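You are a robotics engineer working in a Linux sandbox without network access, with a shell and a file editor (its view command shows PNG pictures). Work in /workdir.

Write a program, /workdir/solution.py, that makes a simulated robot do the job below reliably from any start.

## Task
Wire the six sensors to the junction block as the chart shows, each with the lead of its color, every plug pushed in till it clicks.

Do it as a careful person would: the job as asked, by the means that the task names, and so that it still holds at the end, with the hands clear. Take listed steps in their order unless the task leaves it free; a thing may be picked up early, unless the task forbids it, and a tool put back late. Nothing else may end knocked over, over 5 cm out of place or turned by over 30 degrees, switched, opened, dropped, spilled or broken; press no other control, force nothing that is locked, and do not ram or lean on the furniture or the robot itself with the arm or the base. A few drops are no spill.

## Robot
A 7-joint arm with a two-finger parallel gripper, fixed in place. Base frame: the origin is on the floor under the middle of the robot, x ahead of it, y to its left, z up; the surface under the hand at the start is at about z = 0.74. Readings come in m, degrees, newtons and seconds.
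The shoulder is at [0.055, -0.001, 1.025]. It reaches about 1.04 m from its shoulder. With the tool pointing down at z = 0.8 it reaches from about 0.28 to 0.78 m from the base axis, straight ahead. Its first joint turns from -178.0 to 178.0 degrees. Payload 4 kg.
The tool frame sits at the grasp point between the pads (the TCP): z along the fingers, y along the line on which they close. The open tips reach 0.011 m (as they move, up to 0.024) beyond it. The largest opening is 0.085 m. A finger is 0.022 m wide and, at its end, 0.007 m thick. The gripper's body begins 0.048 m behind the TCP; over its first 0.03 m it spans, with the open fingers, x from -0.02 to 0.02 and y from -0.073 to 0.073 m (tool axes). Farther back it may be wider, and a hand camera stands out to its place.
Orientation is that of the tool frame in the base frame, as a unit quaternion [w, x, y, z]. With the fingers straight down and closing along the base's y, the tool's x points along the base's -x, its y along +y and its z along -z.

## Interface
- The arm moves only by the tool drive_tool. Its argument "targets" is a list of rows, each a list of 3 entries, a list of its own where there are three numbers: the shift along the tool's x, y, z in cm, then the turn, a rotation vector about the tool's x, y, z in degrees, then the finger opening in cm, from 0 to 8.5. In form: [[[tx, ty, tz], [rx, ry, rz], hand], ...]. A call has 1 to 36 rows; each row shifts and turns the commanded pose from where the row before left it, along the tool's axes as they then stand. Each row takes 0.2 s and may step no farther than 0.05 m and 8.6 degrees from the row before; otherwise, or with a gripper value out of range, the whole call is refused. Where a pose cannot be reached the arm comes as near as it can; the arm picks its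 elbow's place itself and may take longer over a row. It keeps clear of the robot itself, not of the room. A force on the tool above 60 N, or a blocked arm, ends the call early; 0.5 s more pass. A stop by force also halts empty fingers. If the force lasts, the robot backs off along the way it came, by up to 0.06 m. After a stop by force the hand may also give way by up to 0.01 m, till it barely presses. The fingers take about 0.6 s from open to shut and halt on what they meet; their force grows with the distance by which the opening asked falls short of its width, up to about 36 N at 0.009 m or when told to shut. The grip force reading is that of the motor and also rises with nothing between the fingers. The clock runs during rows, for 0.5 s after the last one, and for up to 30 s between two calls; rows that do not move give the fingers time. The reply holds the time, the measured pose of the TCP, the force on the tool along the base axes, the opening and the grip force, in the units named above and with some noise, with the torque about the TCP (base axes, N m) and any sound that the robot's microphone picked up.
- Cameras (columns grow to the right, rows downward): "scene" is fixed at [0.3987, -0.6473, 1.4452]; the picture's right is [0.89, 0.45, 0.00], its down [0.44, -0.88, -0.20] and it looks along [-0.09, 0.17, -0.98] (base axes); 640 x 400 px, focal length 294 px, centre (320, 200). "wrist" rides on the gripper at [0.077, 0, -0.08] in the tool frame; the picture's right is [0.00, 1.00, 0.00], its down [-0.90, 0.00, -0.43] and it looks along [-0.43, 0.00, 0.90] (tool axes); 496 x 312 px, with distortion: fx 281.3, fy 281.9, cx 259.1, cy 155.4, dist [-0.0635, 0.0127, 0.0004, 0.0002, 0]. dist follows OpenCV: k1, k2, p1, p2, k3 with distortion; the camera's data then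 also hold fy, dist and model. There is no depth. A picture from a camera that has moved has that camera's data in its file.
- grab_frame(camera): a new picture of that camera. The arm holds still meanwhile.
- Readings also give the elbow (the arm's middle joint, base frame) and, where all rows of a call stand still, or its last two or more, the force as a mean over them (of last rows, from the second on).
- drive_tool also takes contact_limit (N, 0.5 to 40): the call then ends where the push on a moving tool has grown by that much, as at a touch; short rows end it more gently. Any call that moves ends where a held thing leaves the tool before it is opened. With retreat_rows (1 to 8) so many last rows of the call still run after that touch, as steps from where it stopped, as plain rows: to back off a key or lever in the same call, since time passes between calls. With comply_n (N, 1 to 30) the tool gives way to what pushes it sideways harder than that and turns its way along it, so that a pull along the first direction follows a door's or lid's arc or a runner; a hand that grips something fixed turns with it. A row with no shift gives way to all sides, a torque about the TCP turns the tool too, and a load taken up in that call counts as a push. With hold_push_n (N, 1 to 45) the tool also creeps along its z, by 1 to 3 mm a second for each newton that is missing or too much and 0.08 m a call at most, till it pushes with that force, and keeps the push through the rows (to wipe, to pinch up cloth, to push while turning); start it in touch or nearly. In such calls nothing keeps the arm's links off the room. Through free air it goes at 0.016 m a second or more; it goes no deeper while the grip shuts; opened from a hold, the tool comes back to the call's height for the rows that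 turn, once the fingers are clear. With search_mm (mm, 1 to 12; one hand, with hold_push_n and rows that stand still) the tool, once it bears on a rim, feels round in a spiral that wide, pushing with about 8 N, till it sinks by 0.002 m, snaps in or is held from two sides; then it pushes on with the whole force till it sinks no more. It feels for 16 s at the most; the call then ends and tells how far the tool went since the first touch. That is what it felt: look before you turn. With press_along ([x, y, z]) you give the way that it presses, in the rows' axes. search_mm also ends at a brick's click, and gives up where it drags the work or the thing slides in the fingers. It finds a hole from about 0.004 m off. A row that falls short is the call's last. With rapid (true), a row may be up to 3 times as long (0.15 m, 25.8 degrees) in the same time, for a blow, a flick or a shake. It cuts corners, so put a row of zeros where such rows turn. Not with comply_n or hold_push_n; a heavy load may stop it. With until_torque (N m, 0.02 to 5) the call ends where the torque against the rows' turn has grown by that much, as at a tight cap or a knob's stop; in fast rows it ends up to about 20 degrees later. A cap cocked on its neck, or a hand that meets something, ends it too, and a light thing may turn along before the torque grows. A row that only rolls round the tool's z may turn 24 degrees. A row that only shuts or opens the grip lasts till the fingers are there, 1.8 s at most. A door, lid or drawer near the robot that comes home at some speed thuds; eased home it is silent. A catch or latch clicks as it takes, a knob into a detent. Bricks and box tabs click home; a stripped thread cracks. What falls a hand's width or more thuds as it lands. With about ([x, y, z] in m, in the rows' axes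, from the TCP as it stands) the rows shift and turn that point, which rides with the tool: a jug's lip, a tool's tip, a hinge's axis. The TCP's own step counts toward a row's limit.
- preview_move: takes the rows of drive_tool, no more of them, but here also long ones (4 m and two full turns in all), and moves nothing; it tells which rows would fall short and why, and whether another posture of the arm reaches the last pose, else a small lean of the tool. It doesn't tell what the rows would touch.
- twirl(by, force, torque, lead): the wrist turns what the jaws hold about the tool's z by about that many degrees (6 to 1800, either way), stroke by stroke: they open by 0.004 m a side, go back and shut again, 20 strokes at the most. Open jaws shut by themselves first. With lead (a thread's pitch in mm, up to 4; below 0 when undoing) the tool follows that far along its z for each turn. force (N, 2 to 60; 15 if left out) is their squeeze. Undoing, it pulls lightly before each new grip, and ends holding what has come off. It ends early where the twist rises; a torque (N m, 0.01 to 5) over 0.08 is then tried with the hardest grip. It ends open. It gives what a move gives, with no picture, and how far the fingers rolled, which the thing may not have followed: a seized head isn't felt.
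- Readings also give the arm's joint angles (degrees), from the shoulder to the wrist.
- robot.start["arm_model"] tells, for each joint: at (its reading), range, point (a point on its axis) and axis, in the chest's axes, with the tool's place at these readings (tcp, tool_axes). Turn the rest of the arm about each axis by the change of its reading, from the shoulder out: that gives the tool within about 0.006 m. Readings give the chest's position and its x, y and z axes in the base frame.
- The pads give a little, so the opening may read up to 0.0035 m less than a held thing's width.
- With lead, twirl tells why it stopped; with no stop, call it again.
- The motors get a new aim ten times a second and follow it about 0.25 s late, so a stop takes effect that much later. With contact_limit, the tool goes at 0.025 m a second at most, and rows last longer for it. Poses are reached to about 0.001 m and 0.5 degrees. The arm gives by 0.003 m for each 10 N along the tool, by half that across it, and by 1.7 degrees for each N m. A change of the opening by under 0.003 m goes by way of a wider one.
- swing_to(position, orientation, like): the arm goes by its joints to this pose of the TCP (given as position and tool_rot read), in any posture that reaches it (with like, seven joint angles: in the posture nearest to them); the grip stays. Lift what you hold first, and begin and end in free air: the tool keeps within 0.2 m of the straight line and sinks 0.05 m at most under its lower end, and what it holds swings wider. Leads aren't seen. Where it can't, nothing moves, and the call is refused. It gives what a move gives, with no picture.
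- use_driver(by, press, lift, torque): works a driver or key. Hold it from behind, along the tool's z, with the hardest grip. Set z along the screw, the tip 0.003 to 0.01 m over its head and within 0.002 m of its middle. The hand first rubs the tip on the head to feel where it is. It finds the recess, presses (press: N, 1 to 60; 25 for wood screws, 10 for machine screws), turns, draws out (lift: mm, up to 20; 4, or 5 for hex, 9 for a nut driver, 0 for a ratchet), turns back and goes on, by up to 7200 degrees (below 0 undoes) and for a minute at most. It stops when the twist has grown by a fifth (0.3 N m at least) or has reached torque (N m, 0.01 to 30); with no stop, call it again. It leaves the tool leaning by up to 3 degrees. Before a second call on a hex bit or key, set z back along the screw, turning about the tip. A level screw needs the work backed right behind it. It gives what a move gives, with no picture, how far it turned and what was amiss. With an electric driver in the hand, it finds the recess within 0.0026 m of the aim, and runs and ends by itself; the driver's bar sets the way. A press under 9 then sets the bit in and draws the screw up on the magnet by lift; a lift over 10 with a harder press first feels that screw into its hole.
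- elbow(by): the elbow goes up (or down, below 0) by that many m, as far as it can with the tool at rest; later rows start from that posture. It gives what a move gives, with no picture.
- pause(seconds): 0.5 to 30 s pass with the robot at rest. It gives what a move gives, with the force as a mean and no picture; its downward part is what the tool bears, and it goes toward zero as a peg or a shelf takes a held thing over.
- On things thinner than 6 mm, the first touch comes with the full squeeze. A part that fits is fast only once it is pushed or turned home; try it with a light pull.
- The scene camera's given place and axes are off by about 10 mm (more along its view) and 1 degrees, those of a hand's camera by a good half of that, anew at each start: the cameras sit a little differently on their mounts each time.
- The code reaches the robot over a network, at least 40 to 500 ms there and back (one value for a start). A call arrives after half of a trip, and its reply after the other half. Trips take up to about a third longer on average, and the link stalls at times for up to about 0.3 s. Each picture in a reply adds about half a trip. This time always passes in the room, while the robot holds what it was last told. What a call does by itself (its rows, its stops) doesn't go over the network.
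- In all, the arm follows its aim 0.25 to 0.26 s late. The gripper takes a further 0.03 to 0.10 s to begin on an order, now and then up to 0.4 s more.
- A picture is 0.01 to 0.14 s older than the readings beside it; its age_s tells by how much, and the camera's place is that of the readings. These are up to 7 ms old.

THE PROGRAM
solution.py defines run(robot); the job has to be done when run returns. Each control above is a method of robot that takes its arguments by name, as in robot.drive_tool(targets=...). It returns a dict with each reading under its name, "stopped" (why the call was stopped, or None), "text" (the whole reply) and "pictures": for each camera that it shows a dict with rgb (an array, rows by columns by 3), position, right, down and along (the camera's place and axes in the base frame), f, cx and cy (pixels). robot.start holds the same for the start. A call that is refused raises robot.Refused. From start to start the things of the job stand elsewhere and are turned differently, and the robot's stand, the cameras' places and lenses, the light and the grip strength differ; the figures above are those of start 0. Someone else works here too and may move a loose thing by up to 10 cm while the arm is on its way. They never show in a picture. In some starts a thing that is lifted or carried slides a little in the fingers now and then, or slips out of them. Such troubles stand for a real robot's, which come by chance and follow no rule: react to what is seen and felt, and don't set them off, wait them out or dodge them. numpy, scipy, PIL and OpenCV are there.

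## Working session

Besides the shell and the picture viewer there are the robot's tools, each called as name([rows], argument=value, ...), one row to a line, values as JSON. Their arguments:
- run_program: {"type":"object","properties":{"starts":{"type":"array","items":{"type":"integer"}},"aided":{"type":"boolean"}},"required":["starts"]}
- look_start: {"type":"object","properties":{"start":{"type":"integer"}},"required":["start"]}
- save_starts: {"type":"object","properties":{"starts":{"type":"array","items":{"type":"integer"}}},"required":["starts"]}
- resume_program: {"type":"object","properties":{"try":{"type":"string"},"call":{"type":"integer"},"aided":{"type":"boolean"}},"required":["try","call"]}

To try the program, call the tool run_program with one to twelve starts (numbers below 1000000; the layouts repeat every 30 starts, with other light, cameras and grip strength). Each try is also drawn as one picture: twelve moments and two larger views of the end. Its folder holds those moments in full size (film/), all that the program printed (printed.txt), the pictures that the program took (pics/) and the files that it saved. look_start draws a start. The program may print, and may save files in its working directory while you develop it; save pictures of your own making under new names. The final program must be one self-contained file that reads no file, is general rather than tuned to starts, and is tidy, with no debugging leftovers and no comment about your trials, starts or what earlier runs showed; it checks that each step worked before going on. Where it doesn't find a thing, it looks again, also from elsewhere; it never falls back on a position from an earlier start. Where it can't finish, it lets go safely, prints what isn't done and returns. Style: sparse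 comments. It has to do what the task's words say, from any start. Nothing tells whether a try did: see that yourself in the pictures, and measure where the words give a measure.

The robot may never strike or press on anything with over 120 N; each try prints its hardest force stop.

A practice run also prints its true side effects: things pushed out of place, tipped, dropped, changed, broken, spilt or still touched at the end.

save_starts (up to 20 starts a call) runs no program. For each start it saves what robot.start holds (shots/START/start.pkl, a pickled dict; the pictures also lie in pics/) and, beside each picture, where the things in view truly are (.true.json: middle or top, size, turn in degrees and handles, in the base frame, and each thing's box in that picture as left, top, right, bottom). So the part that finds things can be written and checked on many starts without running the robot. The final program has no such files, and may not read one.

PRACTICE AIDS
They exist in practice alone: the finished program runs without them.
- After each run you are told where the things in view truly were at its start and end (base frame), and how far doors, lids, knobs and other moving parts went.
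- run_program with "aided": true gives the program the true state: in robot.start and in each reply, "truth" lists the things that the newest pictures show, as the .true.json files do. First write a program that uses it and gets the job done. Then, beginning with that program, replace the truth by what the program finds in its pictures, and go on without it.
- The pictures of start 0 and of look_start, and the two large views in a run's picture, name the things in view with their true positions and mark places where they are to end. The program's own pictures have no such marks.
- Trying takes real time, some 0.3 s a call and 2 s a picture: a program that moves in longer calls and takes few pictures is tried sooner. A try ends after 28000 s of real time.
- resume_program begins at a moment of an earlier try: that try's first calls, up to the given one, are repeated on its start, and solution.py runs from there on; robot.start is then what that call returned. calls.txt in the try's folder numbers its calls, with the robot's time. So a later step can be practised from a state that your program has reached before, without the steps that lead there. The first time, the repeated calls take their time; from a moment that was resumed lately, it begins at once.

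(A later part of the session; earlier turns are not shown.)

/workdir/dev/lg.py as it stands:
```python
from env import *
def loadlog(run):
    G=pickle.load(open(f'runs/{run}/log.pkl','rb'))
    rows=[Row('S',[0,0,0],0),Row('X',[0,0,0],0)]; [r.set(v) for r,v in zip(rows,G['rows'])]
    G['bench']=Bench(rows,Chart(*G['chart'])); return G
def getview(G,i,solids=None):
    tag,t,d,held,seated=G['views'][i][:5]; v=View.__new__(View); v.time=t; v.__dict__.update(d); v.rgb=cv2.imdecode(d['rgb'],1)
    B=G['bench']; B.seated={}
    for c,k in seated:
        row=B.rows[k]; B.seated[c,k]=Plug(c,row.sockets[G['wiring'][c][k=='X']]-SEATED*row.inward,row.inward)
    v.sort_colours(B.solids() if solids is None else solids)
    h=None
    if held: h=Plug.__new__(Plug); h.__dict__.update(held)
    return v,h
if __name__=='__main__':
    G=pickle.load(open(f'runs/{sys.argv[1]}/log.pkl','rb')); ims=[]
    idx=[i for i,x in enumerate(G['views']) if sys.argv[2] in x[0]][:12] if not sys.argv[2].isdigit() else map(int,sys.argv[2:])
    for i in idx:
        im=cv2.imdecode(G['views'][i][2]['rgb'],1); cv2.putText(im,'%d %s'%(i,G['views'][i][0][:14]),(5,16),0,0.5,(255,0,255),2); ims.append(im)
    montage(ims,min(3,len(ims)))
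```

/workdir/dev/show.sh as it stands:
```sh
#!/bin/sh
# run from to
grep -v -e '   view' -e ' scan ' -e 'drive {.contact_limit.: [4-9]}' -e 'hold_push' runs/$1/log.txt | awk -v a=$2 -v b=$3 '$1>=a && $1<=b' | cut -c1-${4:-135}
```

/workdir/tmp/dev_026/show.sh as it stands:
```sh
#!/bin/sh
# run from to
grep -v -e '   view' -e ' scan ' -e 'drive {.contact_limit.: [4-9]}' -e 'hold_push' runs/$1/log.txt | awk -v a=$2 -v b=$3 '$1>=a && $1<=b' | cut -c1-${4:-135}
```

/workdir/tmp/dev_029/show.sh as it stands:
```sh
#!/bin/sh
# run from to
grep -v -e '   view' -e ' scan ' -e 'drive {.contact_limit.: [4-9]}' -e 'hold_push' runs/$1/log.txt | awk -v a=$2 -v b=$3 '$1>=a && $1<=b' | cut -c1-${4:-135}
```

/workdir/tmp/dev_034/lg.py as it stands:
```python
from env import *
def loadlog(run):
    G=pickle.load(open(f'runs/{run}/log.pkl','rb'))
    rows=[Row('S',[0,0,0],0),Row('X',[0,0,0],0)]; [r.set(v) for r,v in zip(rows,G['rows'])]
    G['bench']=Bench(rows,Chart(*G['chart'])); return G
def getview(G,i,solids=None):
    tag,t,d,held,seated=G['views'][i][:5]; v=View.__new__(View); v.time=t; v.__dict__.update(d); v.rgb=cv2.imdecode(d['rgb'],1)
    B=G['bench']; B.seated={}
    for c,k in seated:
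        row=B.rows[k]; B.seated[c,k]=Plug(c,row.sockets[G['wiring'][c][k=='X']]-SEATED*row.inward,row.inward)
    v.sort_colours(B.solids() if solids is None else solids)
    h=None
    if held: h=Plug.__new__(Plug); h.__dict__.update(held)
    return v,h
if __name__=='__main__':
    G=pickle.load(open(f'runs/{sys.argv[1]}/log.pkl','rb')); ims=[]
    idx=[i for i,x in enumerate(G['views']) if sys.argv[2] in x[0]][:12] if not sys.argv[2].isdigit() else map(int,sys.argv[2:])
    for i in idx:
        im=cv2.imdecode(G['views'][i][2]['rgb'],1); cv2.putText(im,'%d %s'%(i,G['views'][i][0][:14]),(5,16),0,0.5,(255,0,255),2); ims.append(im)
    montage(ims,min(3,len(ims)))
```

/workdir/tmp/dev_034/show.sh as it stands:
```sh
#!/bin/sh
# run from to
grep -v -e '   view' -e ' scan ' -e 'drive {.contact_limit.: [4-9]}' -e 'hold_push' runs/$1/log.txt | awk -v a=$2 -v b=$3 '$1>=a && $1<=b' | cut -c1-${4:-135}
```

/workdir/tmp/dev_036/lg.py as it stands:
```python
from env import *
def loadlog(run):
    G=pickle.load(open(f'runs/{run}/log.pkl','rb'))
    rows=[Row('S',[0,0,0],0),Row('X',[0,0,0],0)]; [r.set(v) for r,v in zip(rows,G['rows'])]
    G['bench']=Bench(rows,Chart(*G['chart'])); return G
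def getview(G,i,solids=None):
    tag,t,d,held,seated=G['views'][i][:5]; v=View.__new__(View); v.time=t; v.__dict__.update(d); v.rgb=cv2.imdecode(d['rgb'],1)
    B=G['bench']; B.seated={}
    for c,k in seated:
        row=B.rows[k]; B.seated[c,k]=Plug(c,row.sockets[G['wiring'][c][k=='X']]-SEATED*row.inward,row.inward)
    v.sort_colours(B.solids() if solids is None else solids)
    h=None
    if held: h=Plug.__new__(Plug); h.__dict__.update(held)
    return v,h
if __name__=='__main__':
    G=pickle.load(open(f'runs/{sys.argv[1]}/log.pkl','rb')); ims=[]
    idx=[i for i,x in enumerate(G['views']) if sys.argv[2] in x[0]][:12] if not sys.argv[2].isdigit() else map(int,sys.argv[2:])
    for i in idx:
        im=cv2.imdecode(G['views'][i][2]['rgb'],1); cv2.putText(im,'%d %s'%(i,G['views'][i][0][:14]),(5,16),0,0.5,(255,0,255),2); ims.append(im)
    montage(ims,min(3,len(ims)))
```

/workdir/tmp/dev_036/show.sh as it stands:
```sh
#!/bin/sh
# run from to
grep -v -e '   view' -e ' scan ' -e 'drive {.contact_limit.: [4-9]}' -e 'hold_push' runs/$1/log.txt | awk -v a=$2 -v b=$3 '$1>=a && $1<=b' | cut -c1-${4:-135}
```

run_program(starts=[182,184,185,187,192,193,194,196,202,204,207,209])

```text
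start 182: the program ran to its end; ended at 1259 s after 482 calls; force stops 0; side effects: cw yellow lead b is still touched; picture: runs/040_start182/film.png
truly, at the start (base frame, m): yellow lead middle [0.484, -0.331, 0.785]; yellow plug middle [0.582, -0.364, 0.747], turned -104.0 degrees; yellow plug middle [0.571, -0.408, 0.748], turned -104.0 degrees; green lead middle [0.414, 0.453, 0.743]; green plug middle [0.548, 0.457, 0.747], turned -98.0 degrees; green plug middle [0.542, 0.412, 0.747], turned -98.0 degrees; orange lead middle [0.384, -0.585, 0.743]; orange plug middle [0.515, -0.612, 0.747], turned -111.0 degrees; orange plug middle [0.499, -0.654, 0.747], turned -111.0 degrees; blue lead middle [0.59, 0.225, 0.743]; blue plug middle [0.724, 0.211, 0.747], turned -106.0 degrees; blue plug middle [0.712, 0.167, 0.747], turned -106.0 degrees; red lead middle [0.616, 0.361, 0.743]; red plug middle [0.75, 0.333, 0.747], turned -124.0 degrees; red plug middle [0.725, 0.296, 0.747], turned -124.0 degrees; white lead middle [0.457, -0.5, 0.743]
truly, at the end (base frame, m): yellow lead middle [0.493, -0.362, 0.867]; yellow plug middle [0.548, -0.281, 0.802], turned 72.0 degrees; yellow plug middle [0.576, -0.427, 1.023], turned -89.0 degrees; green lead middle [0.374, -0.062, 0.766]; green plug middle [0.456, -0.23, 0.781], turned -90.0 degrees; green plug middle [0.456, 0.109, 0.78], turned -89.0 degrees; orange lead middle [0.357, -0.04, 0.758]; orange plug middle [0.456, -0.15, 0.78], turned -90.0 degrees; orange plug middle [0.456, 0.069, 0.78], turned -89.0 degrees; blue lead middle [0.375, -0.143, 0.776]; blue plug middle [0.456, -0.311, 0.781], turned -88.0 degrees; blue plug middle [0.456, 0.03, 0.781], turned -90.0 degrees; red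 lead middle [0.375, -0.178, 0.768]; red plug middle [0.455, -0.349, 0.782], turned -92.0 degrees; red plug middle [0.456, -0.01, 0.781], turned -89.0 degrees; white lead middle [0.355, -0.159, 0.77]
ABORTED
cpu 86 views 82 1258.9  ['1052:carry:the lead caught or slipped', '1061:carry:the lead caught or slipped', '1070:carry:the lead caught or slipped', '1081:carry:the lead caught or slipped', '1081:wire:the lead caught or slipped', '1100:setdown', '1157:carry:the lead caught or slipped', '1165:carry:the lead caught or slipped', '1173:carry:the lead caught or slipped', '1185:carry:the lead caught or slipped', '1185:wire:the lead caught or slipped', '1203:setdown', '1258:carry:the lead caught or slipped']

start 184: the program ran to its end; ended at 1439 s after 589 calls; force stops 0; side effects: none; picture: runs/040_start184/film.png
truly, at the start (base frame, m): yellow lead middle [0.099, -0.56, 0.744]; yellow plug middle [0.221, -0.59, 0.747], turned -150.0 degrees; yellow plug middle [0.182, -0.612, 0.747], turned -150.0 degrees; green lead middle [0.743, -0.093, 0.745]; green plug middle [0.83, -0.194, 0.747], turned -151.0 degrees; green plug middle [0.79, -0.216, 0.747], turned -151.0 degrees; orange lead middle [0.094, -0.744, 0.743]; orange plug middle [0.192, -0.835, 0.747], turned -143.0 degrees; orange plug middle [0.156, -0.862, 0.747], turned -143.0 degrees; blue lead middle [0.609, -0.203, 0.743]; blue plug middle [0.664, -0.316, 0.747], turned -149.0 degrees; blue plug middle [0.625, -0.339, 0.747], turned -149.0 degrees; red lead middle [0.73, 0.011, 0.743]; red plug middle [0.78, -0.113, 0.747], turned -167.0 degrees; red plug middle [0.736, -0.123, 0.747], turned -167.0 degrees; white lead middle [0.206, -0.637, 0.745]
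truly, at the end (base frame, m): yellow lead middle [0.331, -0.229, 0.769]; yellow plug middle [0.259, -0.386, 0.78], turned -135.0 degrees; yellow plug middle [0.499, -0.146, 0.781], turned -134.0 degrees; green lead middle [0.29, -0.236, 0.765]; green plug middle [0.231, -0.414, 0.781], turned -135.0 degrees; green plug middle [0.471, -0.174, 0.78], turned -134.0 degrees; orange lead middle [0.296, -0.209, 0.757]; orange plug middle [0.287, -0.358, 0.78], turned -136.0 degrees; orange plug middle [0.443, -0.203, 0.78], turned -134.0 degrees; blue lead middle [0.236, -0.292, 0.771]; blue plug middle [0.174, -0.471, 0.781], turned -135.0 degrees; blue plug middle [0.414, -0.231, 0.781], turned -134.0 degrees; red lead middle [0.206, -0.318, 0.768]; red plug middle [0.146, -0.499, 0.78], turned -136.0 degrees; red plug middle [0.386, -0.259, 0.781], turned -135.0 degrees; white lead middle [0.213, -0.304, 0.761]
All six sensors are wired.
cpu 103 views 106 1434.8  ['906:pick_up:the plug is hemmed in', '1128:search red', '1165:drag red', '1193:setdown', '1200:travel:the arm did not get there']

start 185: the program ran to its end; ended at 1544 s after 619 calls; force stops 0; side effects: none; picture: runs/040_start185/film.png
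truly, at the start (base frame, m): yellow lead middle [0.205, -0.543, 0.743]; yellow plug middle [0.289, -0.579, 0.747], turned -150.0 degrees; green lead middle [0.694, 0.135, 0.743]; green plug middle [0.798, 0.05, 0.747], turned -139.0 degrees; green plug middle [0.764, 0.02, 0.747], turned -139.0 degrees; orange lead middle [0.098, -0.754, 0.743]; orange plug middle [0.212, -0.827, 0.747], turned -136.0 degrees; orange plug middle [0.18, -0.858, 0.747], turned -136.0 degrees; blue lead middle [0.652, -0.145, 0.751]; blue plug middle [0.772, -0.198, 0.747], turned -120.0 degrees; blue plug middle [0.749, -0.237, 0.747], turned -120.0 degrees; red lead middle [0.697, -0.044, 0.743]; red plug middle [0.814, -0.109, 0.747], turned -129.0 degrees; red plug middle [0.786, -0.145, 0.747], turned -129.0 degrees; white lead middle [0.015, -0.586, 0.743]; white plug middle [0.12, -0.669, 0.747], turned -138.0 degrees
truly, at the end (base frame, m): yellow lead middle [0.367, -0.194, 0.767]; yellow plug middle [0.295, -0.351, 0.78], turned -135.0 degrees; yellow plug middle [0.535, -0.111, 0.78], turned -134.0 degrees; green lead middle [0.345, -0.217, 0.762]; green plug middle [0.506, -0.139, 0.78], turned -133.0 degrees; green plug middle [0.266, -0.379, 0.78], turned -103.0 degrees; orange lead middle [0.329, -0.173, 0.765]; orange plug middle [0.478, -0.167, 0.78], turned -135.0 degrees; orange plug middle [0.323, -0.323, 0.78], turned -116.0 degrees; blue lead middle [0.265, -0.254, 0.769]; blue plug middle [0.21, -0.436, 0.78], turned -136.0 degrees; blue plug middle [0.45, -0.195, 0.78], turned -135.0 degrees; red lead middle [0.243, -0.283, 0.766]; red plug middle [0.181, -0.464, 0.78], turned -136.0 degrees; red plug middle [0.422, -0.224, 0.78], turned -135.0 degrees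; white lead middle [0.245, -0.259, 0.758]
All six sensors are wired.
cpu 103 views 106 1539.6  ['136:carry:the lead caught or slipped', '136:wire:the lead caught or slipped', '262:push False []', '268:refit_held:the plug does not sit well in the fingers', '743:search yellow', '768:over yellow']

start 187: the program ran to its end; ended at 1515 s after 590 calls; force stops 0; side effects: none; picture: runs/040_start187/film.png
truly, at the start (base frame, m): yellow lead middle [0.53, -0.368, 0.743]; yellow plug middle [0.663, -0.34, 0.747], turned -93.0 degrees; yellow plug middle [0.661, -0.385, 0.747], turned -93.0 degrees; green lead middle [0.379, 0.429, 0.745]; green plug middle [0.494, 0.5, 0.747], turned -68.0 degrees; green plug middle [0.509, 0.457, 0.749], turned -67.0 degrees; orange lead middle [0.618, -0.541, 0.743]; orange plug middle [0.75, -0.515, 0.747], turned -114.0 degrees; orange plug middle [0.732, -0.556, 0.747], turned -114.0 degrees; blue lead middle [0.555, 0.291, 0.743]; blue plug middle [0.687, 0.269, 0.747], turned -109.0 degrees; blue plug middle [0.672, 0.226, 0.747], turned -109.0 degrees; red lead middle [0.472, 0.42, 0.743]; red plug middle [0.608, 0.431, 0.747], turned -93.0 degrees; red plug middle [0.599, 0.387, 0.747], turned -90.0 degrees; white lead middle [0.519, -0.5, 0.743]
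truly, at the end (base frame, m): yellow lead middle [0.376, 0.03, 0.764]; yellow plug middle [0.456, -0.14, 0.781], turned -91.0 degrees; yellow plug middle [0.456, 0.2, 0.78], turned -89.0 degrees; green lead middle [0.374, -0.011, 0.762]; green plug middle [0.456, -0.18, 0.781], turned -91.0 degrees; green plug middle [0.456, 0.159, 0.78], turned -89.0 degrees; orange lead middle [0.359, 0.001, 0.767]; orange plug middle [0.456, -0.1, 0.781], turned -91.0 degrees; orange plug middle [0.456, 0.12, 0.78], turned -90.0 degrees; blue lead middle [0.373, -0.091, 0.773]; blue plug middle [0.456, -0.26, 0.781], turned -91.0 degrees; blue plug middle [0.456, 0.079, 0.781], turned -89.0 degrees; red lead middle [0.376, -0.128, 0.763]; red plug middle [0.456, -0.3, 0.781], turned -91.0 degrees; red plug middle [0.456, 0.04, 0.78], turned -90.0 degrees; white lead middle [0.352, -0.111, 0.767]
All six sensors are wired.
cpu 143 views 104 1510.6  ['537:setdown', '590:setdown', '1047:setdown', '1249:search white', '1315:drag white', '1342:setdown']

start 192: the program ran to its end; ended at 1306 s after 495 calls; force stops 0; side effects: none; picture: runs/040_start192/film.png
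truly, at the start (base frame, m): yellow lead middle [0.569, -0.294, 0.743]; yellow plug middle [0.698, -0.266, 0.747], turned -118.0 degrees; yellow plug middle [0.677, -0.305, 0.747], turned -118.0 degrees; green lead middle [0.463, 0.555, 0.743]; green plug middle [0.597, 0.547, 0.747], turned -103.0 degrees; green plug middle [0.587, 0.503, 0.747], turned -103.0 degrees; orange lead middle [0.514, -0.536, 0.743]; orange plug middle [0.647, -0.526, 0.747], turned -95.0 degrees; orange plug middle [0.643, -0.57, 0.747], turned -95.0 degrees; blue lead middle [0.441, 0.323, 0.743]; blue plug middle [0.566, 0.372, 0.747], turned -78.0 degrees; blue plug middle [0.575, 0.328, 0.747], turned -78.0 degrees; red lead middle [0.589, 0.435, 0.743]; red plug middle [0.716, 0.392, 0.747], turned -118.0 degrees; red plug middle [0.695, 0.353, 0.747], turned -118.0 degrees; white lead middle [0.486, -0.424, 0.743]
truly, at the end (base frame, m): yellow lead middle [0.384, 0.078, 0.769]; yellow plug middle [0.456, -0.09, 0.78], turned -90.0 degrees; yellow plug middle [0.457, 0.25, 0.78], turned -89.0 degrees; green lead middle [0.376, 0.039, 0.757]; green plug middle [0.456, -0.13, 0.78], turned -90.0 degrees; green plug middle [0.457, 0.21, 0.78], turned -89.0 degrees; orange lead middle [0.358, 0.06, 0.757]; orange plug middle [0.456, -0.05, 0.78], turned -90.0 degrees; orange plug middle [0.457, 0.17, 0.78], turned -90.0 degrees; blue lead middle [0.378, -0.043, 0.767]; blue plug middle [0.456, -0.21, 0.78], turned -91.0 degrees; blue plug middle [0.457, 0.13, 0.78], turned -90.0 degrees; red lead middle [0.37, -0.078, 0.769]; red plug middle [0.456, -0.25, 0.78], turned -90.0 degrees; red plug middle [0.457, 0.09, 0.78], turned -90.0 degrees; white lead middle [0.353, -0.061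, 0.763]
All six sensors are wired.
cpu 72 views 79 1301.5  []

start 193: the program ran to its end; ended at 1676 s after 672 calls; force stops 0; side effects: none; picture: runs/040_start193/film.png
truly, at the start (base frame, m): yellow lead middle [0.088, -0.545, 0.743]; yellow plug middle [0.195, -0.628, 0.747], turned -140.0 degrees; yellow plug middle [0.161, -0.656, 0.747], turned -140.0 degrees; green lead middle [0.718, -0.109, 0.744]; green plug middle [0.851, -0.128, 0.747], turned -104.0 degrees; green plug middle [0.838, -0.167, 0.747], turned -112.0 degrees; orange lead middle [0.104, -0.749, 0.743]; orange plug middle [0.211, -0.817, 0.747], turned -172.0 degrees; orange plug middle [0.166, -0.824, 0.747], turned -172.0 degrees; blue lead middle [0.57, -0.129, 0.752]; blue plug middle [0.623, -0.243, 0.747], turned -154.0 degrees; blue plug middle [0.583, -0.263, 0.747], turned -154.0 degrees; red lead middle [0.661, -0.135, 0.744]; red plug middle [0.773, -0.205, 0.748], turned -132.0 degrees; red plug middle [0.752, -0.234, 0.747], turned -128.0 degrees; white lead middle [0.017, -0.601, 0.743]
truly, at the end (base frame, m): yellow lead middle [0.32, -0.209, 0.763]; yellow plug middle [0.259, -0.386, 0.78], turned -136.0 degrees; yellow plug middle [0.499, -0.146, 0.781], turned -134.0 degrees; green lead middle [0.292, -0.235, 0.769]; green plug middle [0.231, -0.414, 0.781], turned -136.0 degrees; green plug middle [0.471, -0.174, 0.781], turned -134.0 degrees; orange lead middle [0.343, -0.271, 0.771]; orange plug middle [0.442, -0.202, 0.781], turned 45.0 degrees; orange plug middle [0.287, -0.358, 0.78], turned -135.0 degrees; blue lead middle [0.239, -0.295, 0.766]; blue plug middle [0.175, -0.471, 0.78], turned -136.0 degrees; blue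 plug middle [0.415, -0.231, 0.78], turned -134.0 degrees; red lead middle [0.217, -0.332, 0.768]; red plug middle [0.146, -0.499, 0.781], turned -136.0 degrees; red plug middle [0.386, -0.26, 0.78], turned 47.0 degrees; white lead middle [0.206, -0.292, 0.769]
All six sensors are wired.
cpu 152 views 112 1673.0  ['254:search orange', '279:over orange', '362:search orange', '385:over orange', '1240:search red', '1261:over red', '1426:search white', '1481:drag white', '1513:setdown']

start 194: the program ran to its end; ended at 1656 s after 655 calls; force stops 0; side effects: none; picture: runs/040_start194/film.png
truly, at the start (base frame, m): yellow lead middle [0.317, -0.56, 0.743]; yellow plug middle [0.386, -0.677, 0.747], turned -171.0 degrees; yellow plug middle [0.342, -0.683, 0.747], turned -171.0 degrees; green lead middle [0.728, -0.082, 0.746]; green plug middle [0.866, -0.081, 0.747], turned -99.0 degrees; green plug middle [0.851, -0.127, 0.748], turned -95.0 degrees; orange lead middle [0.124, -0.693, 0.743]; orange plug middle [0.232, -0.772, 0.747], turned -136.0 degrees; orange plug middle [0.2, -0.803, 0.747], turned -136.0 degrees; blue lead middle [0.645, -0.136, 0.743]; blue plug middle [0.756, -0.214, 0.747], turned -132.0 degrees; blue plug middle [0.728, -0.237, 0.747], turned -134.0 degrees; red lead middle [0.713, -0.068, 0.743]; red plug middle [0.816, -0.152, 0.748], turned -139.0 degrees; red plug middle [0.784, -0.182, 0.747], turned -137.0 degrees; white lead middle [0.083, -0.615, 0.744]
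truly, at the end (base frame, m): yellow lead middle [0.327, -0.217, 0.766]; yellow plug middle [0.259, -0.386, 0.781], turned -97.0 degrees; yellow plug middle [0.499, -0.146, 0.78], turned -134.0 degrees; green lead middle [0.29, -0.232, 0.767]; green plug middle [0.231, -0.414, 0.781], turned -136.0 degrees; green plug middle [0.471, -0.174, 0.78], turned -134.0 degrees; orange lead middle [0.293, -0.209, 0.765]; orange plug middle [0.442, -0.203, 0.779], turned -134.0 degrees; orange plug middle [0.287, -0.358, 0.781], turned 72.0 degrees; blue lead middle [0.235, -0.291, 0.767]; blue plug middle [0.174, -0.471, 0.78], turned -136.0 degrees; blue plug middle [0.414, -0.231, 0.78], turned -134.0 degrees; red lead middle [0.208, -0.32, 0.771]; red plug middle [0.386, -0.259, 0.781], turned 45.0 degrees; red plug middle [0.146, -0.499, 0.781], turned 45.0 degrees; white lead middle [0.209, -0.295, 0.758]
All six sensors are wired.
cpu 167 views 113 1651.7  ['211:search white', '234:over white', '1034:setdown', '1267:search red', '1316:drag red', '1359:setdown', '1364:search red', '1410:drag red', '1454:setdown']

start 196: the program ran to its end; ended at 1398 s after 570 calls; force stops 0; side effects: none; picture: runs/040_start196/film.png
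truly, at the start (base frame, m): yellow lead middle [0.593, -0.226, 0.745]; yellow plug middle [0.689, -0.132, 0.748], turned -56.0 degrees; yellow plug middle [0.714, -0.169, 0.748], turned -56.0 degrees; green lead middle [0.365, 0.628, 0.743]; green plug middle [0.493, 0.668, 0.747], turned -82.0 degrees; green plug middle [0.499, 0.623, 0.747], turned -82.0 degrees; orange lead middle [0.539, -0.44, 0.743]; orange plug middle [0.67, -0.413, 0.747], turned -88.0 degrees; orange plug middle [0.672, -0.458, 0.747], turned -88.0 degrees; blue lead middle [0.468, 0.399, 0.743]; blue plug middle [0.602, 0.415, 0.747], turned -54.0 degrees; red lead middle [0.61, 0.563, 0.743]; red plug middle [0.745, 0.564, 0.747], turned -99.0 degrees; white lead middle [0.611, -0.202, 0.744]; white plug middle [0.734, -0.254, 0.747], turned -122.0 degrees; white plug middle [0.712, -0.292, 0.747], turned -121.0 degrees
truly, at the end (base frame, m): yellow lead middle [0.374, 0.18, 0.766]; yellow plug middle [0.456, 0.01, 0.78], turned -90.0 degrees; yellow plug middle [0.457, 0.35, 0.78], turned -90.0 degrees; green lead middle [0.376, 0.138, 0.761]; green plug middle [0.456, -0.03, 0.78], turned -90.0 degrees; green plug middle [0.457, 0.31, 0.78], turned -90.0 degrees; orange lead middle [0.356, 0.16, 0.76]; orange plug middle [0.456, 0.05, 0.78], turned -90.0 degrees; orange plug middle [0.457, 0.27, 0.78], turned -90.0 degrees; blue lead middle [0.383, 0.064, 0.761]; blue plug middle [0.456, -0.11, 0.78], turned -91.0 degrees; blue plug middle [0.457, 0.23, 0.78], turned -90.0 degrees; red lead middle [0.374, 0.02, 0.765]; red plug middle [0.456, -0.15, 0.78], turned -91.0 degrees; red plug middle [0.457, 0.19, 0.78], turned -90.0 degrees; white lead middle [0.353, 0.039, 0.765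]
All six sensors are wired.
cpu 97 views 94 1395.3  ['737:line_up:the plug has turned in the fingers', '763:setdown', '1138:search white', '1165:drag white', 'near']

start 202: the program ran to its end; ended at 2012 s after 826 calls; force stops 0; side effects: none; picture: runs/040_start202/film.png
truly, at the start (base frame, m): yellow lead middle [0.19, -0.505, 0.776]; green lead middle [0.829, 0.012, 0.742]; green plug middle [0.885, -0.11, 0.747], turned -165.0 degrees; green plug middle [0.841, -0.122, 0.747], turned -165.0 degrees; orange lead middle [0.127, -0.727, 0.743]; blue lead middle [0.664, -0.143, 0.743]; blue plug middle [0.776, -0.217, 0.747], turned -133.0 degrees; blue plug middle [0.745, -0.25, 0.747], turned -133.0 degrees; red lead middle [0.621, -0.022, 0.743]; red plug middle [0.733, -0.096, 0.747], turned -133.0 degrees; red plug middle [0.703, -0.129, 0.747], turned -133.0 degrees; white lead middle [0.098, -0.649, 0.743]; white plug middle [0.227, -0.686, 0.747], turned -116.0 degrees; white plug middle [0.207, -0.727, 0.747], turned -116.0 degrees
truly, at the end (base frame, m): yellow lead middle [0.34, -0.223, 0.773]; yellow plug middle [0.499, -0.146, 0.781], turned 46.0 degrees; yellow plug middle [0.26, -0.386, 0.78], turned -137.0 degrees; green lead middle [0.293, -0.238, 0.764]; green plug middle [0.231, -0.414, 0.78], turned -136.0 degrees; green plug middle [0.471, -0.174, 0.78], turned -134.0 degrees; orange lead middle [0.302, -0.207, 0.763]; orange plug middle [0.287, -0.358, 0.781], turned -136.0 degrees; orange plug middle [0.443, -0.203, 0.78], turned -135.0 degrees; blue lead middle [0.232, -0.289, 0.771]; blue plug middle [0.175, -0.471, 0.78], turned -136.0 degrees; blue plug middle [0.414, -0.231, 0.781],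 turned -134.0 degrees; red lead middle [0.21, -0.321, 0.767]; red plug middle [0.146, -0.499, 0.78], turned -136.0 degrees; red plug middle [0.386, -0.259, 0.781], turned -134.0 degrees; white lead middle [0.214, -0.293, 0.772]
truly, parts that move: brown kit box lid flap turns from 90 (shut) to 0 (open) degrees: 0 at the start, 0 to 0 on the way, 0 at the end
All six sensors are wired.
cpu 126 views 145 2008.0  ['415:search orange', '443:over orange', '737:sight:the plug is not where it was', '759:search yellow', '790:over yellow', '907:close_on:the fingers caught too much', '959:close_on:the fingers missed', '979:search yellow', '1009:over yellow', '1602:search white', '1632:drag white', 'near', "1709:close_on:something is in the fingers' way", '1733:search white', '1769:drag white', 'near']

start 204: the program ran to its end; ended at 1188 s after 480 calls; force stops 0; side effects: none; picture: runs/040_start204/film.png
truly, at the start (base frame, m): yellow lead middle [0.589, -0.37, 0.743]; yellow plug middle [0.705, -0.425, 0.747], turned -126.0 degrees; yellow plug middle [0.679, -0.461, 0.747], turned -126.0 degrees; green lead middle [0.572, 0.312, 0.743]; green plug middle [0.703, 0.361, 0.747], turned -78.0 degrees; green plug middle [0.701, 0.318, 0.747], turned -76.0 degrees; orange lead middle [0.359, -0.656, 0.743]; orange plug middle [0.478, -0.595, 0.747], turned -72.0 degrees; orange plug middle [0.492, -0.638, 0.747], turned -72.0 degrees; blue lead middle [0.557, 0.248, 0.745]; blue plug middle [0.689, 0.221, 0.747], turned -110.0 degrees; blue plug middle [0.672, 0.179, 0.747], turned -114.0 degrees; red lead middle [0.491, 0.303, 0.745]; red plug middle [0.623, 0.33, 0.748], turned -70.0 degrees; white lead middle [0.507, -0.52,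 0.743]; white plug middle [0.64, -0.532, 0.747], turned -105.0 degrees
truly, at the end (base frame, m): yellow lead middle [0.373, -0.021, 0.764]; yellow plug middle [0.456, -0.19, 0.781], turned -91.0 degrees; yellow plug middle [0.456, 0.15, 0.78], turned -89.0 degrees; green lead middle [0.371, -0.06, 0.776]; green plug middle [0.456, -0.23, 0.781], turned -90.0 degrees; green plug middle [0.456, 0.11, 0.781], turned -89.0 degrees; orange lead middle [0.356, -0.04, 0.762]; orange plug middle [0.456, -0.15, 0.781], turned -91.0 degrees; orange plug middle [0.456, 0.07, 0.781], turned -90.0 degrees; blue lead middle [0.37, -0.141, 0.775]; blue plug middle [0.456, -0.31, 0.781], turned -91.0 degrees; blue plug middle [0.456, 0.03, 0.781], turned -90.0 degrees; red lead middle [0.372, -0.178, 0.767]; red plug middle [0.456, -0.35, 0.78], turned -91.0 degrees; red plug middle [0.456, -0.01, 0.781], turned -89.0 degrees; white lead middle [0.355, -0.161, 0.763]
All six sensors are wired.
cpu 71 views 79 1184.3  []

start 207: the program ran to its end; ended at 1601 s after 676 calls; force stops 0; side effects: none; picture: runs/040_start207/film.png
truly, at the start (base frame, m): yellow lead middle [0.175, -0.506, 0.744]; yellow plug middle [0.257, -0.614, 0.747], turned -159.0 degrees; yellow plug middle [0.215, -0.63, 0.747], turned -159.0 degrees; green lead middle [0.71, 0.074, 0.743]; green plug middle [0.827, 0.009, 0.747], turned -129.0 degrees; green plug middle [0.799, -0.026, 0.747], turned -129.0 degrees; orange lead middle [0.135, -0.748, 0.744]; orange plug middle [0.26, -0.803, 0.747], turned -142.0 degrees; orange plug middle [0.224, -0.831, 0.747], turned -142.0 degrees; blue lead middle [0.717, -0.188, 0.743]; blue plug middle [0.81, -0.285,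 0.747], turned -146.0 degrees; blue plug middle [0.772, -0.311, 0.747], turned -146.0 degrees; red lead middle [0.803, -0.131, 0.743]; red plug middle [0.923, -0.191, 0.747], turned -126.0 degrees; red plug middle [0.896, -0.227, 0.747], turned -126.0 degrees; white lead middle [0.044, -0.651, 0.743]
truly, at the end (base frame, m): yellow lead middle [0.392, -0.212, 0.763]; yellow plug middle [0.33, -0.386, 0.781], turned -135.0 degrees; yellow plug middle [0.57, -0.146, 0.78], turned -134.0 degrees; green lead middle [0.363, -0.237, 0.763]; green plug middle [0.302, -0.415, 0.78], turned -135.0 degrees; green plug middle [0.542, -0.174, 0.78], turned -134.0 degrees; orange lead middle [0.364, -0.21, 0.769]; orange plug middle [0.514, -0.203, 0.78], turned 45.0 degrees; orange plug middle [0.358, -0.358, 0.78], turned 45.0 degrees; blue lead middle [0.304, -0.29, 0.77]; blue plug middle [0.245, -0.471, 0.78], turned -136.0 degrees; blue plug middle [0.485, -0.231, 0.78], turned -135.0 degrees; red lead middle [0.278, -0.318, 0.765]; red plug middle [0.217, -0.499, 0.78], turned -136.0 degrees; red plug middle [0.457, -0.259, 0.781], turned -134.0 degrees; white lead middle [0.279, -0.295, 0.762]
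All six sensors are wired.
cpu 134 views 125 1598.0  ['521:search white', '971:search orange', '1028:drag orange', '1054:setdown', '1061:sight:the plug is not where it was', '1093:pick_up:the plug is hemmed in', '1115:search orange', '1147:drag orange', '1171:setdown', '1275:push False []', '1281:reseat', '1294:close_on:the fingers missed', '1401:search orange', '1421:over orange']

start 209: the program ran to its end; ended at 1147 s after 484 calls; force stops 0; side effects: none; picture: runs/040_start209/film.png
truly, at the start (base frame, m): yellow lead middle [0.185, -0.614, 0.746]; yellow plug middle [0.318, -0.619, 0.747], turned -104.0 degrees; yellow plug middle [0.308, -0.672, 0.747], turned -106.0 degrees; green lead middle [0.767, 0.0, 0.743]; green plug middle [0.89, -0.052, 0.747], turned -122.0 degrees; green plug middle [0.867, -0.09, 0.747], turned -125.0 degrees; orange lead middle [-0.01, -0.581, 0.743]; orange plug middle [0.054, -0.698, 0.747], turned -161.0 degrees; orange plug middle [0.012, -0.713, 0.747], turned -161.0 degrees; blue lead middle [0.6, -0.074, 0.743]; blue plug middle [0.719, -0.132, 0.747], turned -123.0 degrees; blue plug middle [0.695, -0.169, 0.747], turned -123.0 degrees; red lead middle [0.77, -0.13, 0.743]; red plug middle [0.813, -0.257, 0.747], turned -171.0 degrees; red plug middle [0.769, -0.264, 0.747], turned -171.0 degrees; white lead middle [0.154, -0.615, 0.744]
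truly, at the end (base frame, m): yellow lead middle [0.357, -0.173, 0.769]; yellow plug middle [0.294, -0.351, 0.781], turned -135.0 degrees; yellow plug middle [0.534, -0.111, 0.781], turned -134.0 degrees; green lead middle [0.328, -0.202, 0.762]; green plug middle [0.266, -0.379, 0.781], turned -136.0 degrees; green plug middle [0.506, -0.139, 0.78], turned -134.0 degrees; orange lead middle [0.33, -0.175, 0.757]; orange plug middle [0.323, -0.323, 0.78], turned -135.0 degrees; orange plug middle [0.478, -0.167, 0.78], turned -135.0 degrees; blue lead middle [0.273, -0.262, 0.768]; blue plug middle [0.21, -0.436, 0.78], turned -135.0 degrees; blue plug middle [0.45, -0.196, 0.781], turned -134.0 degrees; red lead middle [0.242, -0.281, 0.77]; red plug middle [0.182, -0.464, 0.78], turned -136.0 degrees; red plug middle [0.421, -0.224, 0.781], turned -134.0 degrees; white lead middle [0.239, -0.253, 0.771]
All six sensors are wired.
cpu 72 views 77 1144.0  []
```

```bash
cd /workdir; dev/show.sh 040_start182 1000 1300 230;  grep view runs/040_start182/log.txt | awk '$1>990' | cut -c1-60; grep 'drive {.contact' runs/040_start182/log.txt | awk '$1>1000' | cut -c1-150
```

```text
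1008.9  pushed True ['snap'] off [-0.6  0.4  1.4]
1023.0 WIRE yellow[0.381, 0.073, 0.007] y-43 p0 b0.94 n0.79 flip1 tilt0 roll0 op0.026 cost0.0 direct []
1032.3  sight yellow[0.38, 0.073, 0.007] y-44 p0 b0.96 n0.87
1032.3  take yellow[0.38, 0.073, 0.007] y-44 p0 b0.96 n0.87 flip1 tilt0 roll0 op0.026 cost0.0 direct 
1039.0  took 0.0146 c[-0.7, -0.0, 18.8] pitch0.0 yaw0.0 off [ 0.4 -0.7  0.2]
1052.9 !! TROUBLE in carry the lead caught or slipped | stopped in row 16: the force on the tool changed by as much as was asked; the commanded pose now lies on the row's line, as far along as the tool got | w 0.0146 [0.339, 0.03,
1061.5 !! TROUBLE in carry the lead caught or slipped | stopped in row 14: the force on the tool changed by as much as was asked; the commanded pose now lies on the row's line, as far along as the tool got | w 0.0146 [0.338, -0.05
1070.2 !! TROUBLE in carry the lead caught or slipped | stopped in row 13: the force on the tool changed by as much as was asked; the commanded pose now lies on the row's line, as far along as the tool got | w 0.0146 [0.414, -0.00
1081.9 !! TROUBLE in carry the lead caught or slipped | stopped in row 17: the force on the tool changed by as much as was asked; the commanded pose now lies on the row's line, as far along as the tool got | w 0.0146 [0.26, -0.01,
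1081.9 !! TROUBLE in wire the lead caught or slipped | stopped in row 17: the force on the tool changed by as much as was asked; the commanded pose now lies on the row's line, as far along as the tool got | w 0.0146 [0.26, -0.01, 
1100.8  set down [0.3, 0.14, 0.0]
1125.1 WIRE yellow[0.301, 0.118, 0.007] y17 p0 b0.95 n0.57 flip1 tilt0 roll0 op0.026 cost0.0 direct []
1135.4  sight yellow[0.303, 0.117, 0.007] y21 p0 b0.96 n0.79
1135.4  take yellow[0.303, 0.117, 0.007] y21 p0 b0.96 n0.79 flip1 tilt0 roll0 op0.026 cost0.0 direct 
1143.4  took 0.0147 c[-0.3, -0.0, 18.1] pitch0.0 yaw-0.0 off [-0.1  1.1 -0.3]
1157.1 !! TROUBLE in carry the lead caught or slipped | stopped in row 15: the force on the tool changed by as much as was asked; the commanded pose now lies on the row's line, as far along as the tool got | w 0.0147 [0.323, 0.061
1165.5 !! TROUBLE in carry the lead caught or slipped | stopped in row 12: the force on the tool changed by as much as was asked; the commanded pose now lies on the row's line, as far along as the tool got | w 0.0147 [0.325, -0.01
1173.5 !! TROUBLE in carry the lead caught or slipped | stopped in row 12: the force on the tool changed by as much as was asked; the commanded pose now lies on the row's line, as far along as the tool got | w 0.0147 [0.403, 0.021
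1185.1 !! TROUBLE in carry the lead caught or slipped | stopped in row 17: the force on the tool changed by as much as was asked; the commanded pose now lies on the row's line, as far along as the tool got | w 0.0147 [0.247, 0.021
1185.1 !! TROUBLE in wire the lead caught or slipped | stopped in row 17: the force on the tool changed by as much as was asked; the commanded pose now lies on the row's line, as far along as the tool got | w 0.0147 [0.247, 0.021,
1203.5      drive {} stop= heard=thud F=[-0.1, -0.4, -0.8] w=0.0236 j= 
1203.5  set down [0.3, 0.14, 0.0]
1226.3 WIRE yellow[0.316, 0.15, 0.007] y9 p0 b0.95 n0.49 flip1 tilt0 roll0 op0.026 cost0.0 direct []
1237.8  sight yellow[0.316, 0.149, 0.014] y10 p-17 b0.96 n0.84
1237.8  take yellow[0.316, 0.149, 0.014] y10 p-17 b0.96 n0.84 flip1 tilt20 roll0 op0.026 cost0.7 direct 
1245.7  took 0.0151 c[-0.3, 0.0, 18.7] pitch20.2 yaw0.0 off [0.9 0.4 0.3]
1258.9 !! TROUBLE in carry the lead caught or slipped | stopped in row 15: the force on the tool changed by as much as was asked; the commanded pose now lies on the row's line, as far along as the tool got | w 0.015 [0.325, 0.094,
 997.5    view 63 refit_held/line_up [-16, 23, -7, 131, 4, 1
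1018.2    view 64 scan/wire [-46, 14, 13, 95, -9, 47, 13]
1023.0    view 65 scan/wire [-38, 32, 10, 68, -10, 56, 10]
1028.2    view 66 spot/sight/pick_up [-51, 65, 11, 27, -10, 
1032.3    view 67 spot/sight/pick_up [-42, 63, 11, 37, -10, 
1108.0    view 68 scan/advance [23, 16, -8, 92, 6, 48, -8]
1111.3    view 69 scan/advance [42, -6, -1, 116, 5, 45, -11]
1116.1    view 70 scan/advance [-18, -17, 0, 125, -3, 47, 6]
1120.4    view 71 scan/advance [-56, 14, 1, 95, -4, 47, 9]
1125.1    view 72 scan/advance [-44, 32, -3, 67, 0, 56, 4]
1132.8    view 73 spot/sight/pick_up [-38, 46, -13, 67, 10, 
1135.4    view 74 spot/sight/pick_up [-41, 60, -12, 45, 11, 
1210.4    view 75 scan/advance [16, 18, -17, 91, 11, 48, -12
1213.7    view 76 scan/advance [41, -6, -1, 116, 4, 45, -10]
1218.5    view 77 scan/advance [-18, -17, 0, 125, -3, 48, 6]
1223.0    view 78 scan/advance [-57, 14, -1, 95, -4, 47, 9]
1226.3    view 79 scan/advance [-44, 32, -2, 68, 0, 55, 3]
1235.0    view 80 spot/sight/pick_up [-34, 52, -10, 54, 9, 7
1237.8    view 81 spot/sight/pick_up [-38, 68, -9, 26, 8, 87
1011.2      drive {'contact_limit': 6} stop=row 8: the force on the tool chang heard=None F=[0.3, 0.7, 0.4] w=0.0161 j= 
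1052.9      drive {'contact_limit': 6} stop=row 16: the force on the tool chan heard=None F=[-0.2, 0.4, -4.0] w=0.0146 j= 
1061.5      drive {'contact_limit': 6} stop=row 14: the force on the tool chan heard=None F=[0.7, 0.8, -4.3] w=0.0146 j= 
1070.2      drive {'contact_limit': 6} stop=row 13: the force on the tool chan heard=None F=[-0.6, 2.6, -4.4] w=0.0146 j= 
1081.9      drive {'contact_limit': 6} stop=row 17: the force on the tool chan heard=None F=[-0.1, -0.6, -3.3] w=0.0146 j= 
1157.1      drive {'contact_limit': 6} stop=row 15: the force on the tool chan heard=None F=[-0.1, 0.6, -3.1] w=0.0147 j= 
1165.5      drive {'contact_limit': 6} stop=row 12: the force on the tool chan heard=None F=[0.6, 1.4, -3.3] w=0.0147 j= 
1173.5      drive {'contact_limit': 6} stop=row 12: the force on the tool chan heard=None F=[0.5, 2.0, -4.1] w=0.0147 j= 
1185.1      drive {'contact_limit': 6} stop=row 17: the force on the tool chan heard=None F=[0.0, 0.2, -3.0] w=0.0147 j= 
1258.9      drive {'contact_limit': 6} stop=row 15: the force on the tool chan heard=None F=[-1.2, 1.1, -4.2] w=0.015 j= 
```

View /workdir/runs/040_start182/film.png

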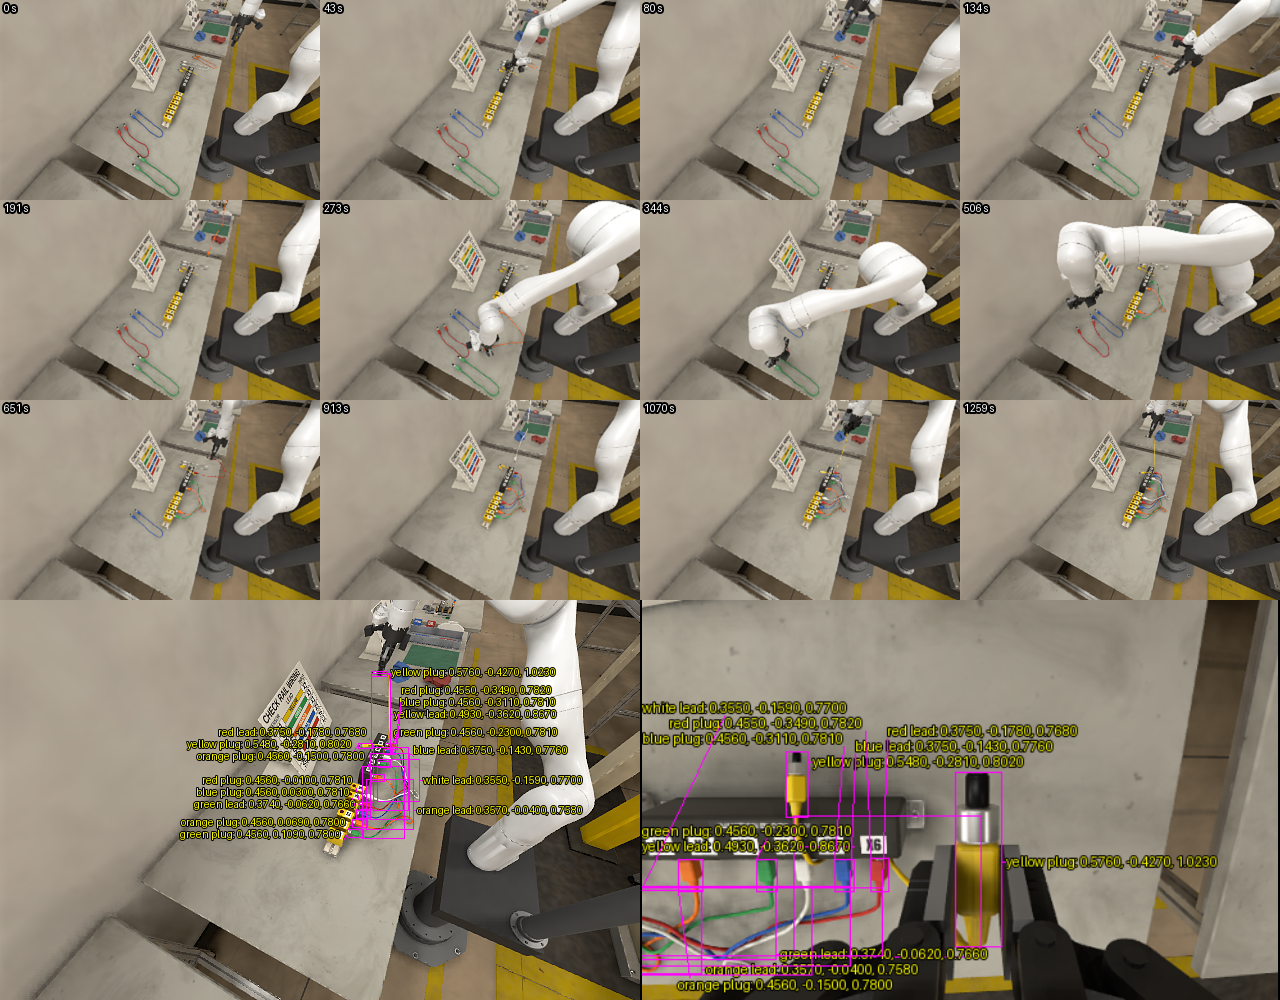

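```bash
cd /workdir; grep -e WIRE -e ' scan ' runs/040_start182/log.txt | cut -c1-420 | head -24; cat dev/t11.py; python3 dev/lg.py 040_start182 12 13 14 15 16 64 70 71 77
```

```text
 143.9 scan white[0.362, 0.105, 0.007] y6 p0 b0.91 n0.73; white[0.406, 0.111, 0.007] y6 p0 b0.89 n0.72; yellow[0.307, 0.091, 0.007] y-14 p0 b0.94 n0.74; yellow[0.263, 0.102, 0.007] y-14 p0 b0.94 n0.73; green[-0.513, 0.061, 0.007] y-9 p0 b0.89 n0.78 crowded; red[-0.399, 0.245, 0.007] y-34 p0 b0.91 n0.73; blue[-0.312, 0.244, 0.007] y-15 p0 b0.93 n0.65; orange[0.51, 0.036, 0.007] y-20 p0 b0.92 n0.74; blue[-0.269, 0.232,
 143.9 WIRE orange[0.552, 0.019, 0.007] y-20 p0 b0.92 n0.77 flip1 tilt20 roll0 op0.026 cost0.7 direct []
 259.6 scan white[0.361, 0.105, 0.007] y6 p0 b0.91 n0.74; white[0.406, 0.111, 0.007] y6 p0 b0.90 n0.74; orange[-0.412, -0.027, 0.007] y40 p0 b0.91 n0.63; yellow[0.307, 0.091, 0.007] y-14 p0 b0.95 n0.74; yellow[0.263, 0.102, 0.007] y-14 p0 b0.94 n0.75; green[-0.513, 0.061, 0.007] y-7 p0 b0.87 n0.69 crowded; blue[-0.269, 0.232, 0.007] y-15 p0 b0.92 n0.55; red[-0.399, 0.245, 0.007] y-34 p0 b0.91 n0.73; blue[-0.312, 0.24
 259.6 WIRE orange[-0.412, -0.027, 0.007] y40 p0 b0.91 n0.63 flip1 tilt0 roll0 op0.026 cost0.0 direct ['S']
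 330.8 scan green[-0.513, 0.062, 0.007] y-9 p0 b0.89 n0.76 crowded; red[-0.4, 0.246, 0.007] y-34 p0 b0.90 n0.73; blue[-0.312, 0.244, 0.007] y-15 p0 b0.93 n0.66; blue[-0.269, 0.232, 0.007] y-16 p0 b0.92 n0.68; green[-0.557, 0.068, 0.007] y-9 p0 b0.88 n0.76; red[-0.437, 0.271, 0.007] y-35 p0 b0.90 n0.73; white[0.361, 0.105, 0.007] y6 p0 b0.91 n0.74; white[0.406, 0.111, 0.007] y6 p0 b0.90 n0.74; yellow[0.307, 0.091, 0.0
 330.8 WIRE green[-0.513, 0.062, 0.007] y-9 p0 b0.89 n0.76 crowded flip1 tilt0 roll0 op0.026 cost0.0 direct []
 417.8 scan green[-0.449, -0.003, 0.007] y34 p0 b0.87 n0.58; red[-0.348, 0.224, 0.007] y-45 p0 b0.61 n0.34; blue[-0.317, 0.242, 0.007] y140 p0 b0.57 n0.40; blue[-0.269, 0.232, 0.007] y-16 p0 b0.91 n0.56; red[-0.4, 0.246, 0.007] y-34 p0 b0.90 n0.73; red[-0.437, 0.271, 0.007] y-35 p0 b0.90 n0.73; white[0.361, 0.105, 0.007] y6 p0 b0.91 n0.74; white[0.406, 0.111, 0.007] y6 p0 b0.90 n0.74; yellow[0.307, 0.091, 0.007] y-14
 417.8 WIRE green[-0.449, -0.003, 0.007] y34 p0 b0.87 n0.58 flip1 tilt0 roll0 op0.026 cost0.0 direct ['S']
 497.1 scan red[-0.348, 0.222, 0.007] y-47 p0 b0.92 n0.73; blue[-0.312, 0.244, 0.007] y-15 p0 b0.92 n0.67 crowded; blue[-0.269, 0.232, 0.007] y-15 p0 b0.92 n0.70; red[-0.435, 0.273, 0.007] y-30 p0 b0.91 n0.75; white[0.361, 0.105, 0.007] y6 p0 b0.91 n0.74; white[0.406, 0.111, 0.007] y6 p0 b0.90 n0.74; yellow[0.307, 0.091, 0.007] y-14 p0 b0.95 n0.74; yellow[0.263, 0.102, 0.007] y-14 p0 b0.94 n0.75
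 497.1 WIRE red[-0.435, 0.273, 0.007] y-30 p0 b0.91 n0.75 flip1 tilt20 roll0 op0.026 cost0.7 direct []
 615.8 scan red[0.473, -0.017, 0.007] y-51 p0 b0.93 n0.76; blue[-0.312, 0.244, 0.007] y-16 p0 b0.92 n0.65; blue[-0.269, 0.231, 0.007] y-15 p0 b0.92 n0.68; white[0.406, 0.11, 0.007] y6 p0 b0.85 n0.61; white[0.362, 0.105, 0.007] y7 p0 b0.83 n0.72 crowded; yellow[0.337, 0.106, 0.007] y-12 p0 b0.94 n0.86 crowded; yellow[0.321, 0.121, 0.007] y-23 p0 b0.93 n0.71 crowded
 615.8 WIRE red[0.473, -0.017, 0.007] y-51 p0 b0.93 n0.76 flip1 tilt0 roll0 op0.026 cost0.0 direct ['X']
 694.1 scan white[0.361, 0.105, 0.007] y7 p0 b0.89 n0.87 crowded; yellow[0.338, 0.106, 0.007] y-15 p0 b0.95 n0.93 crowded; white[0.406, 0.111, 0.007] y6 p0 b0.88 n0.73; yellow[0.322, 0.121, 0.007] y-25 p0 b0.94 n0.78 crowded; blue[-0.312, 0.244, 0.007] y-16 p0 b0.92 n0.65; blue[-0.269, 0.231, 0.007] y-15 p0 b0.92 n0.68
 694.1 WIRE blue[-0.269, 0.231, 0.007] y-15 p0 b0.92 n0.68 flip1 tilt0 roll0 op0.026 cost0.0 direct []
 789.6 scan blue[-0.395, -0.024, 0.007] y41 p0 b0.92 n0.61; white[0.361, 0.105, 0.007] y7 p0 b0.89 n0.87 crowded; yellow[0.338, 0.106, 0.007] y-15 p0 b0.95 n0.93 crowded; white[0.406, 0.111, 0.007] y6 p0 b0.88 n0.73; yellow[0.322, 0.121, 0.007] y-25 p0 b0.94 n0.78 crowded
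 789.6 WIRE blue[-0.395, -0.024, 0.007] y41 p0 b0.92 n0.61 flip1 tilt0 roll0 op0.026 cost0.0 direct ['S']
 867.9 scan white[0.361, 0.105, 0.007] y7 p0 b0.89 n0.87 crowded; yellow[0.338, 0.106, 0.007] y-15 p0 b0.95 n0.93 crowded; white[0.406, 0.111, 0.007] y6 p0 b0.88 n0.73; yellow[0.322, 0.121, 0.007] y-25 p0 b0.94 n0.78 crowded
 867.9 WIRE white[0.406, 0.111, 0.007] y6 p0 b0.88 n0.73 flip1 tilt10 roll0 op0.026 cost0.3 direct []
 952.7 scan white[0.31, -0.011, 0.007] y-23 p0 b0.80 n0.77 crowded; yellow[0.368, 0.087, 0.007] y-34 p0 b0.95 n0.73; yellow[0.265, 0.151, 0.007] y-20 p0 b0.89 n0.66
 952.7 WIRE white[0.31, -0.011, 0.007] y-23 p0 b0.80 n0.77 crowded flip1 tilt10 roll16 op0.021 cost3.5 direct ['X']
1023.0 scan yellow[0.381, 0.073, 0.007] y-43 p0 b0.94 n0.79; yellow[0.091, 0.145, 0.007] y50 p0 b0.93 n0.40
1023.0 WIRE yellow[0.381, 0.073, 0.007] y-43 p0 b0.94 n0.79 flip1 tilt0 roll0 op0.026 cost0.0 direct []
1125.1 scan yellow[0.301, 0.118, 0.007] y17 p0 b0.95 n0.57; yellow[0.202, 0.088, 0.007] y40 p0 b0.85 n0.00
1125.1 WIRE yellow[0.301, 0.118, 0.007] y17 p0 b0.95 n0.57 flip1 tilt0 roll0 op0.026 cost0.0 direct []
# offline: replay the first scan of logged runs and show the planner's first choices
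from lg import *
def job(run,upto=None):
    G=loadlog(run); s=int(run.split('start')[1])%30
    class FR: start=pickle.load(open(f'shots/{s}/start.pkl','rb'))
    J=Job(FR); J.bench=B=G['bench']; J.wiring=G['wiring']; J.mount=G['mount']
    idx=[i for i,x in enumerate(G['views']) if x[0].startswith('scan/work')][:5]
    B.record([getview(G,i)[0] for i in idx],COLOURS); return J
if __name__=='__main__':
  for run in sys.argv[1:]:
    J=job(run); B=J.bench; out=[]; t=time.time(); left=list(COLOURS)
    while left:
        g=J.choose(left)
        if not g: out.append('none for %s'%left); break
        c=g.plug.colour; k=J.row_for(g.plug); T,cost=J.landing(c,k)
        out.append('%s%s%s%s p%.1f v%d (%.2f %.2f c%.2f)'%(c[:3],'' if g.direct else '-I','*'*bool(SIDES[k]!=J.side_of(g.plug.centre)),k,B.peril(c),B.covered_by(c,[o for o in left if o!=c]),*B.local(T)[:2],cost))
        left.remove(c); B.layers['table']+=ndimage.maximum_filter(B.layers[c],5); B.layers[c][:]=0; B.loose=[p for p in B.loose if p.colour!=c]
        for kk in 'SX':
            s,i=J.socket(c,kk); B.seated[c,kk]=Plug(c,s-SEATED*i,i)
    print(run,' '.join(out),'%ds'%(time.time()-t))
```

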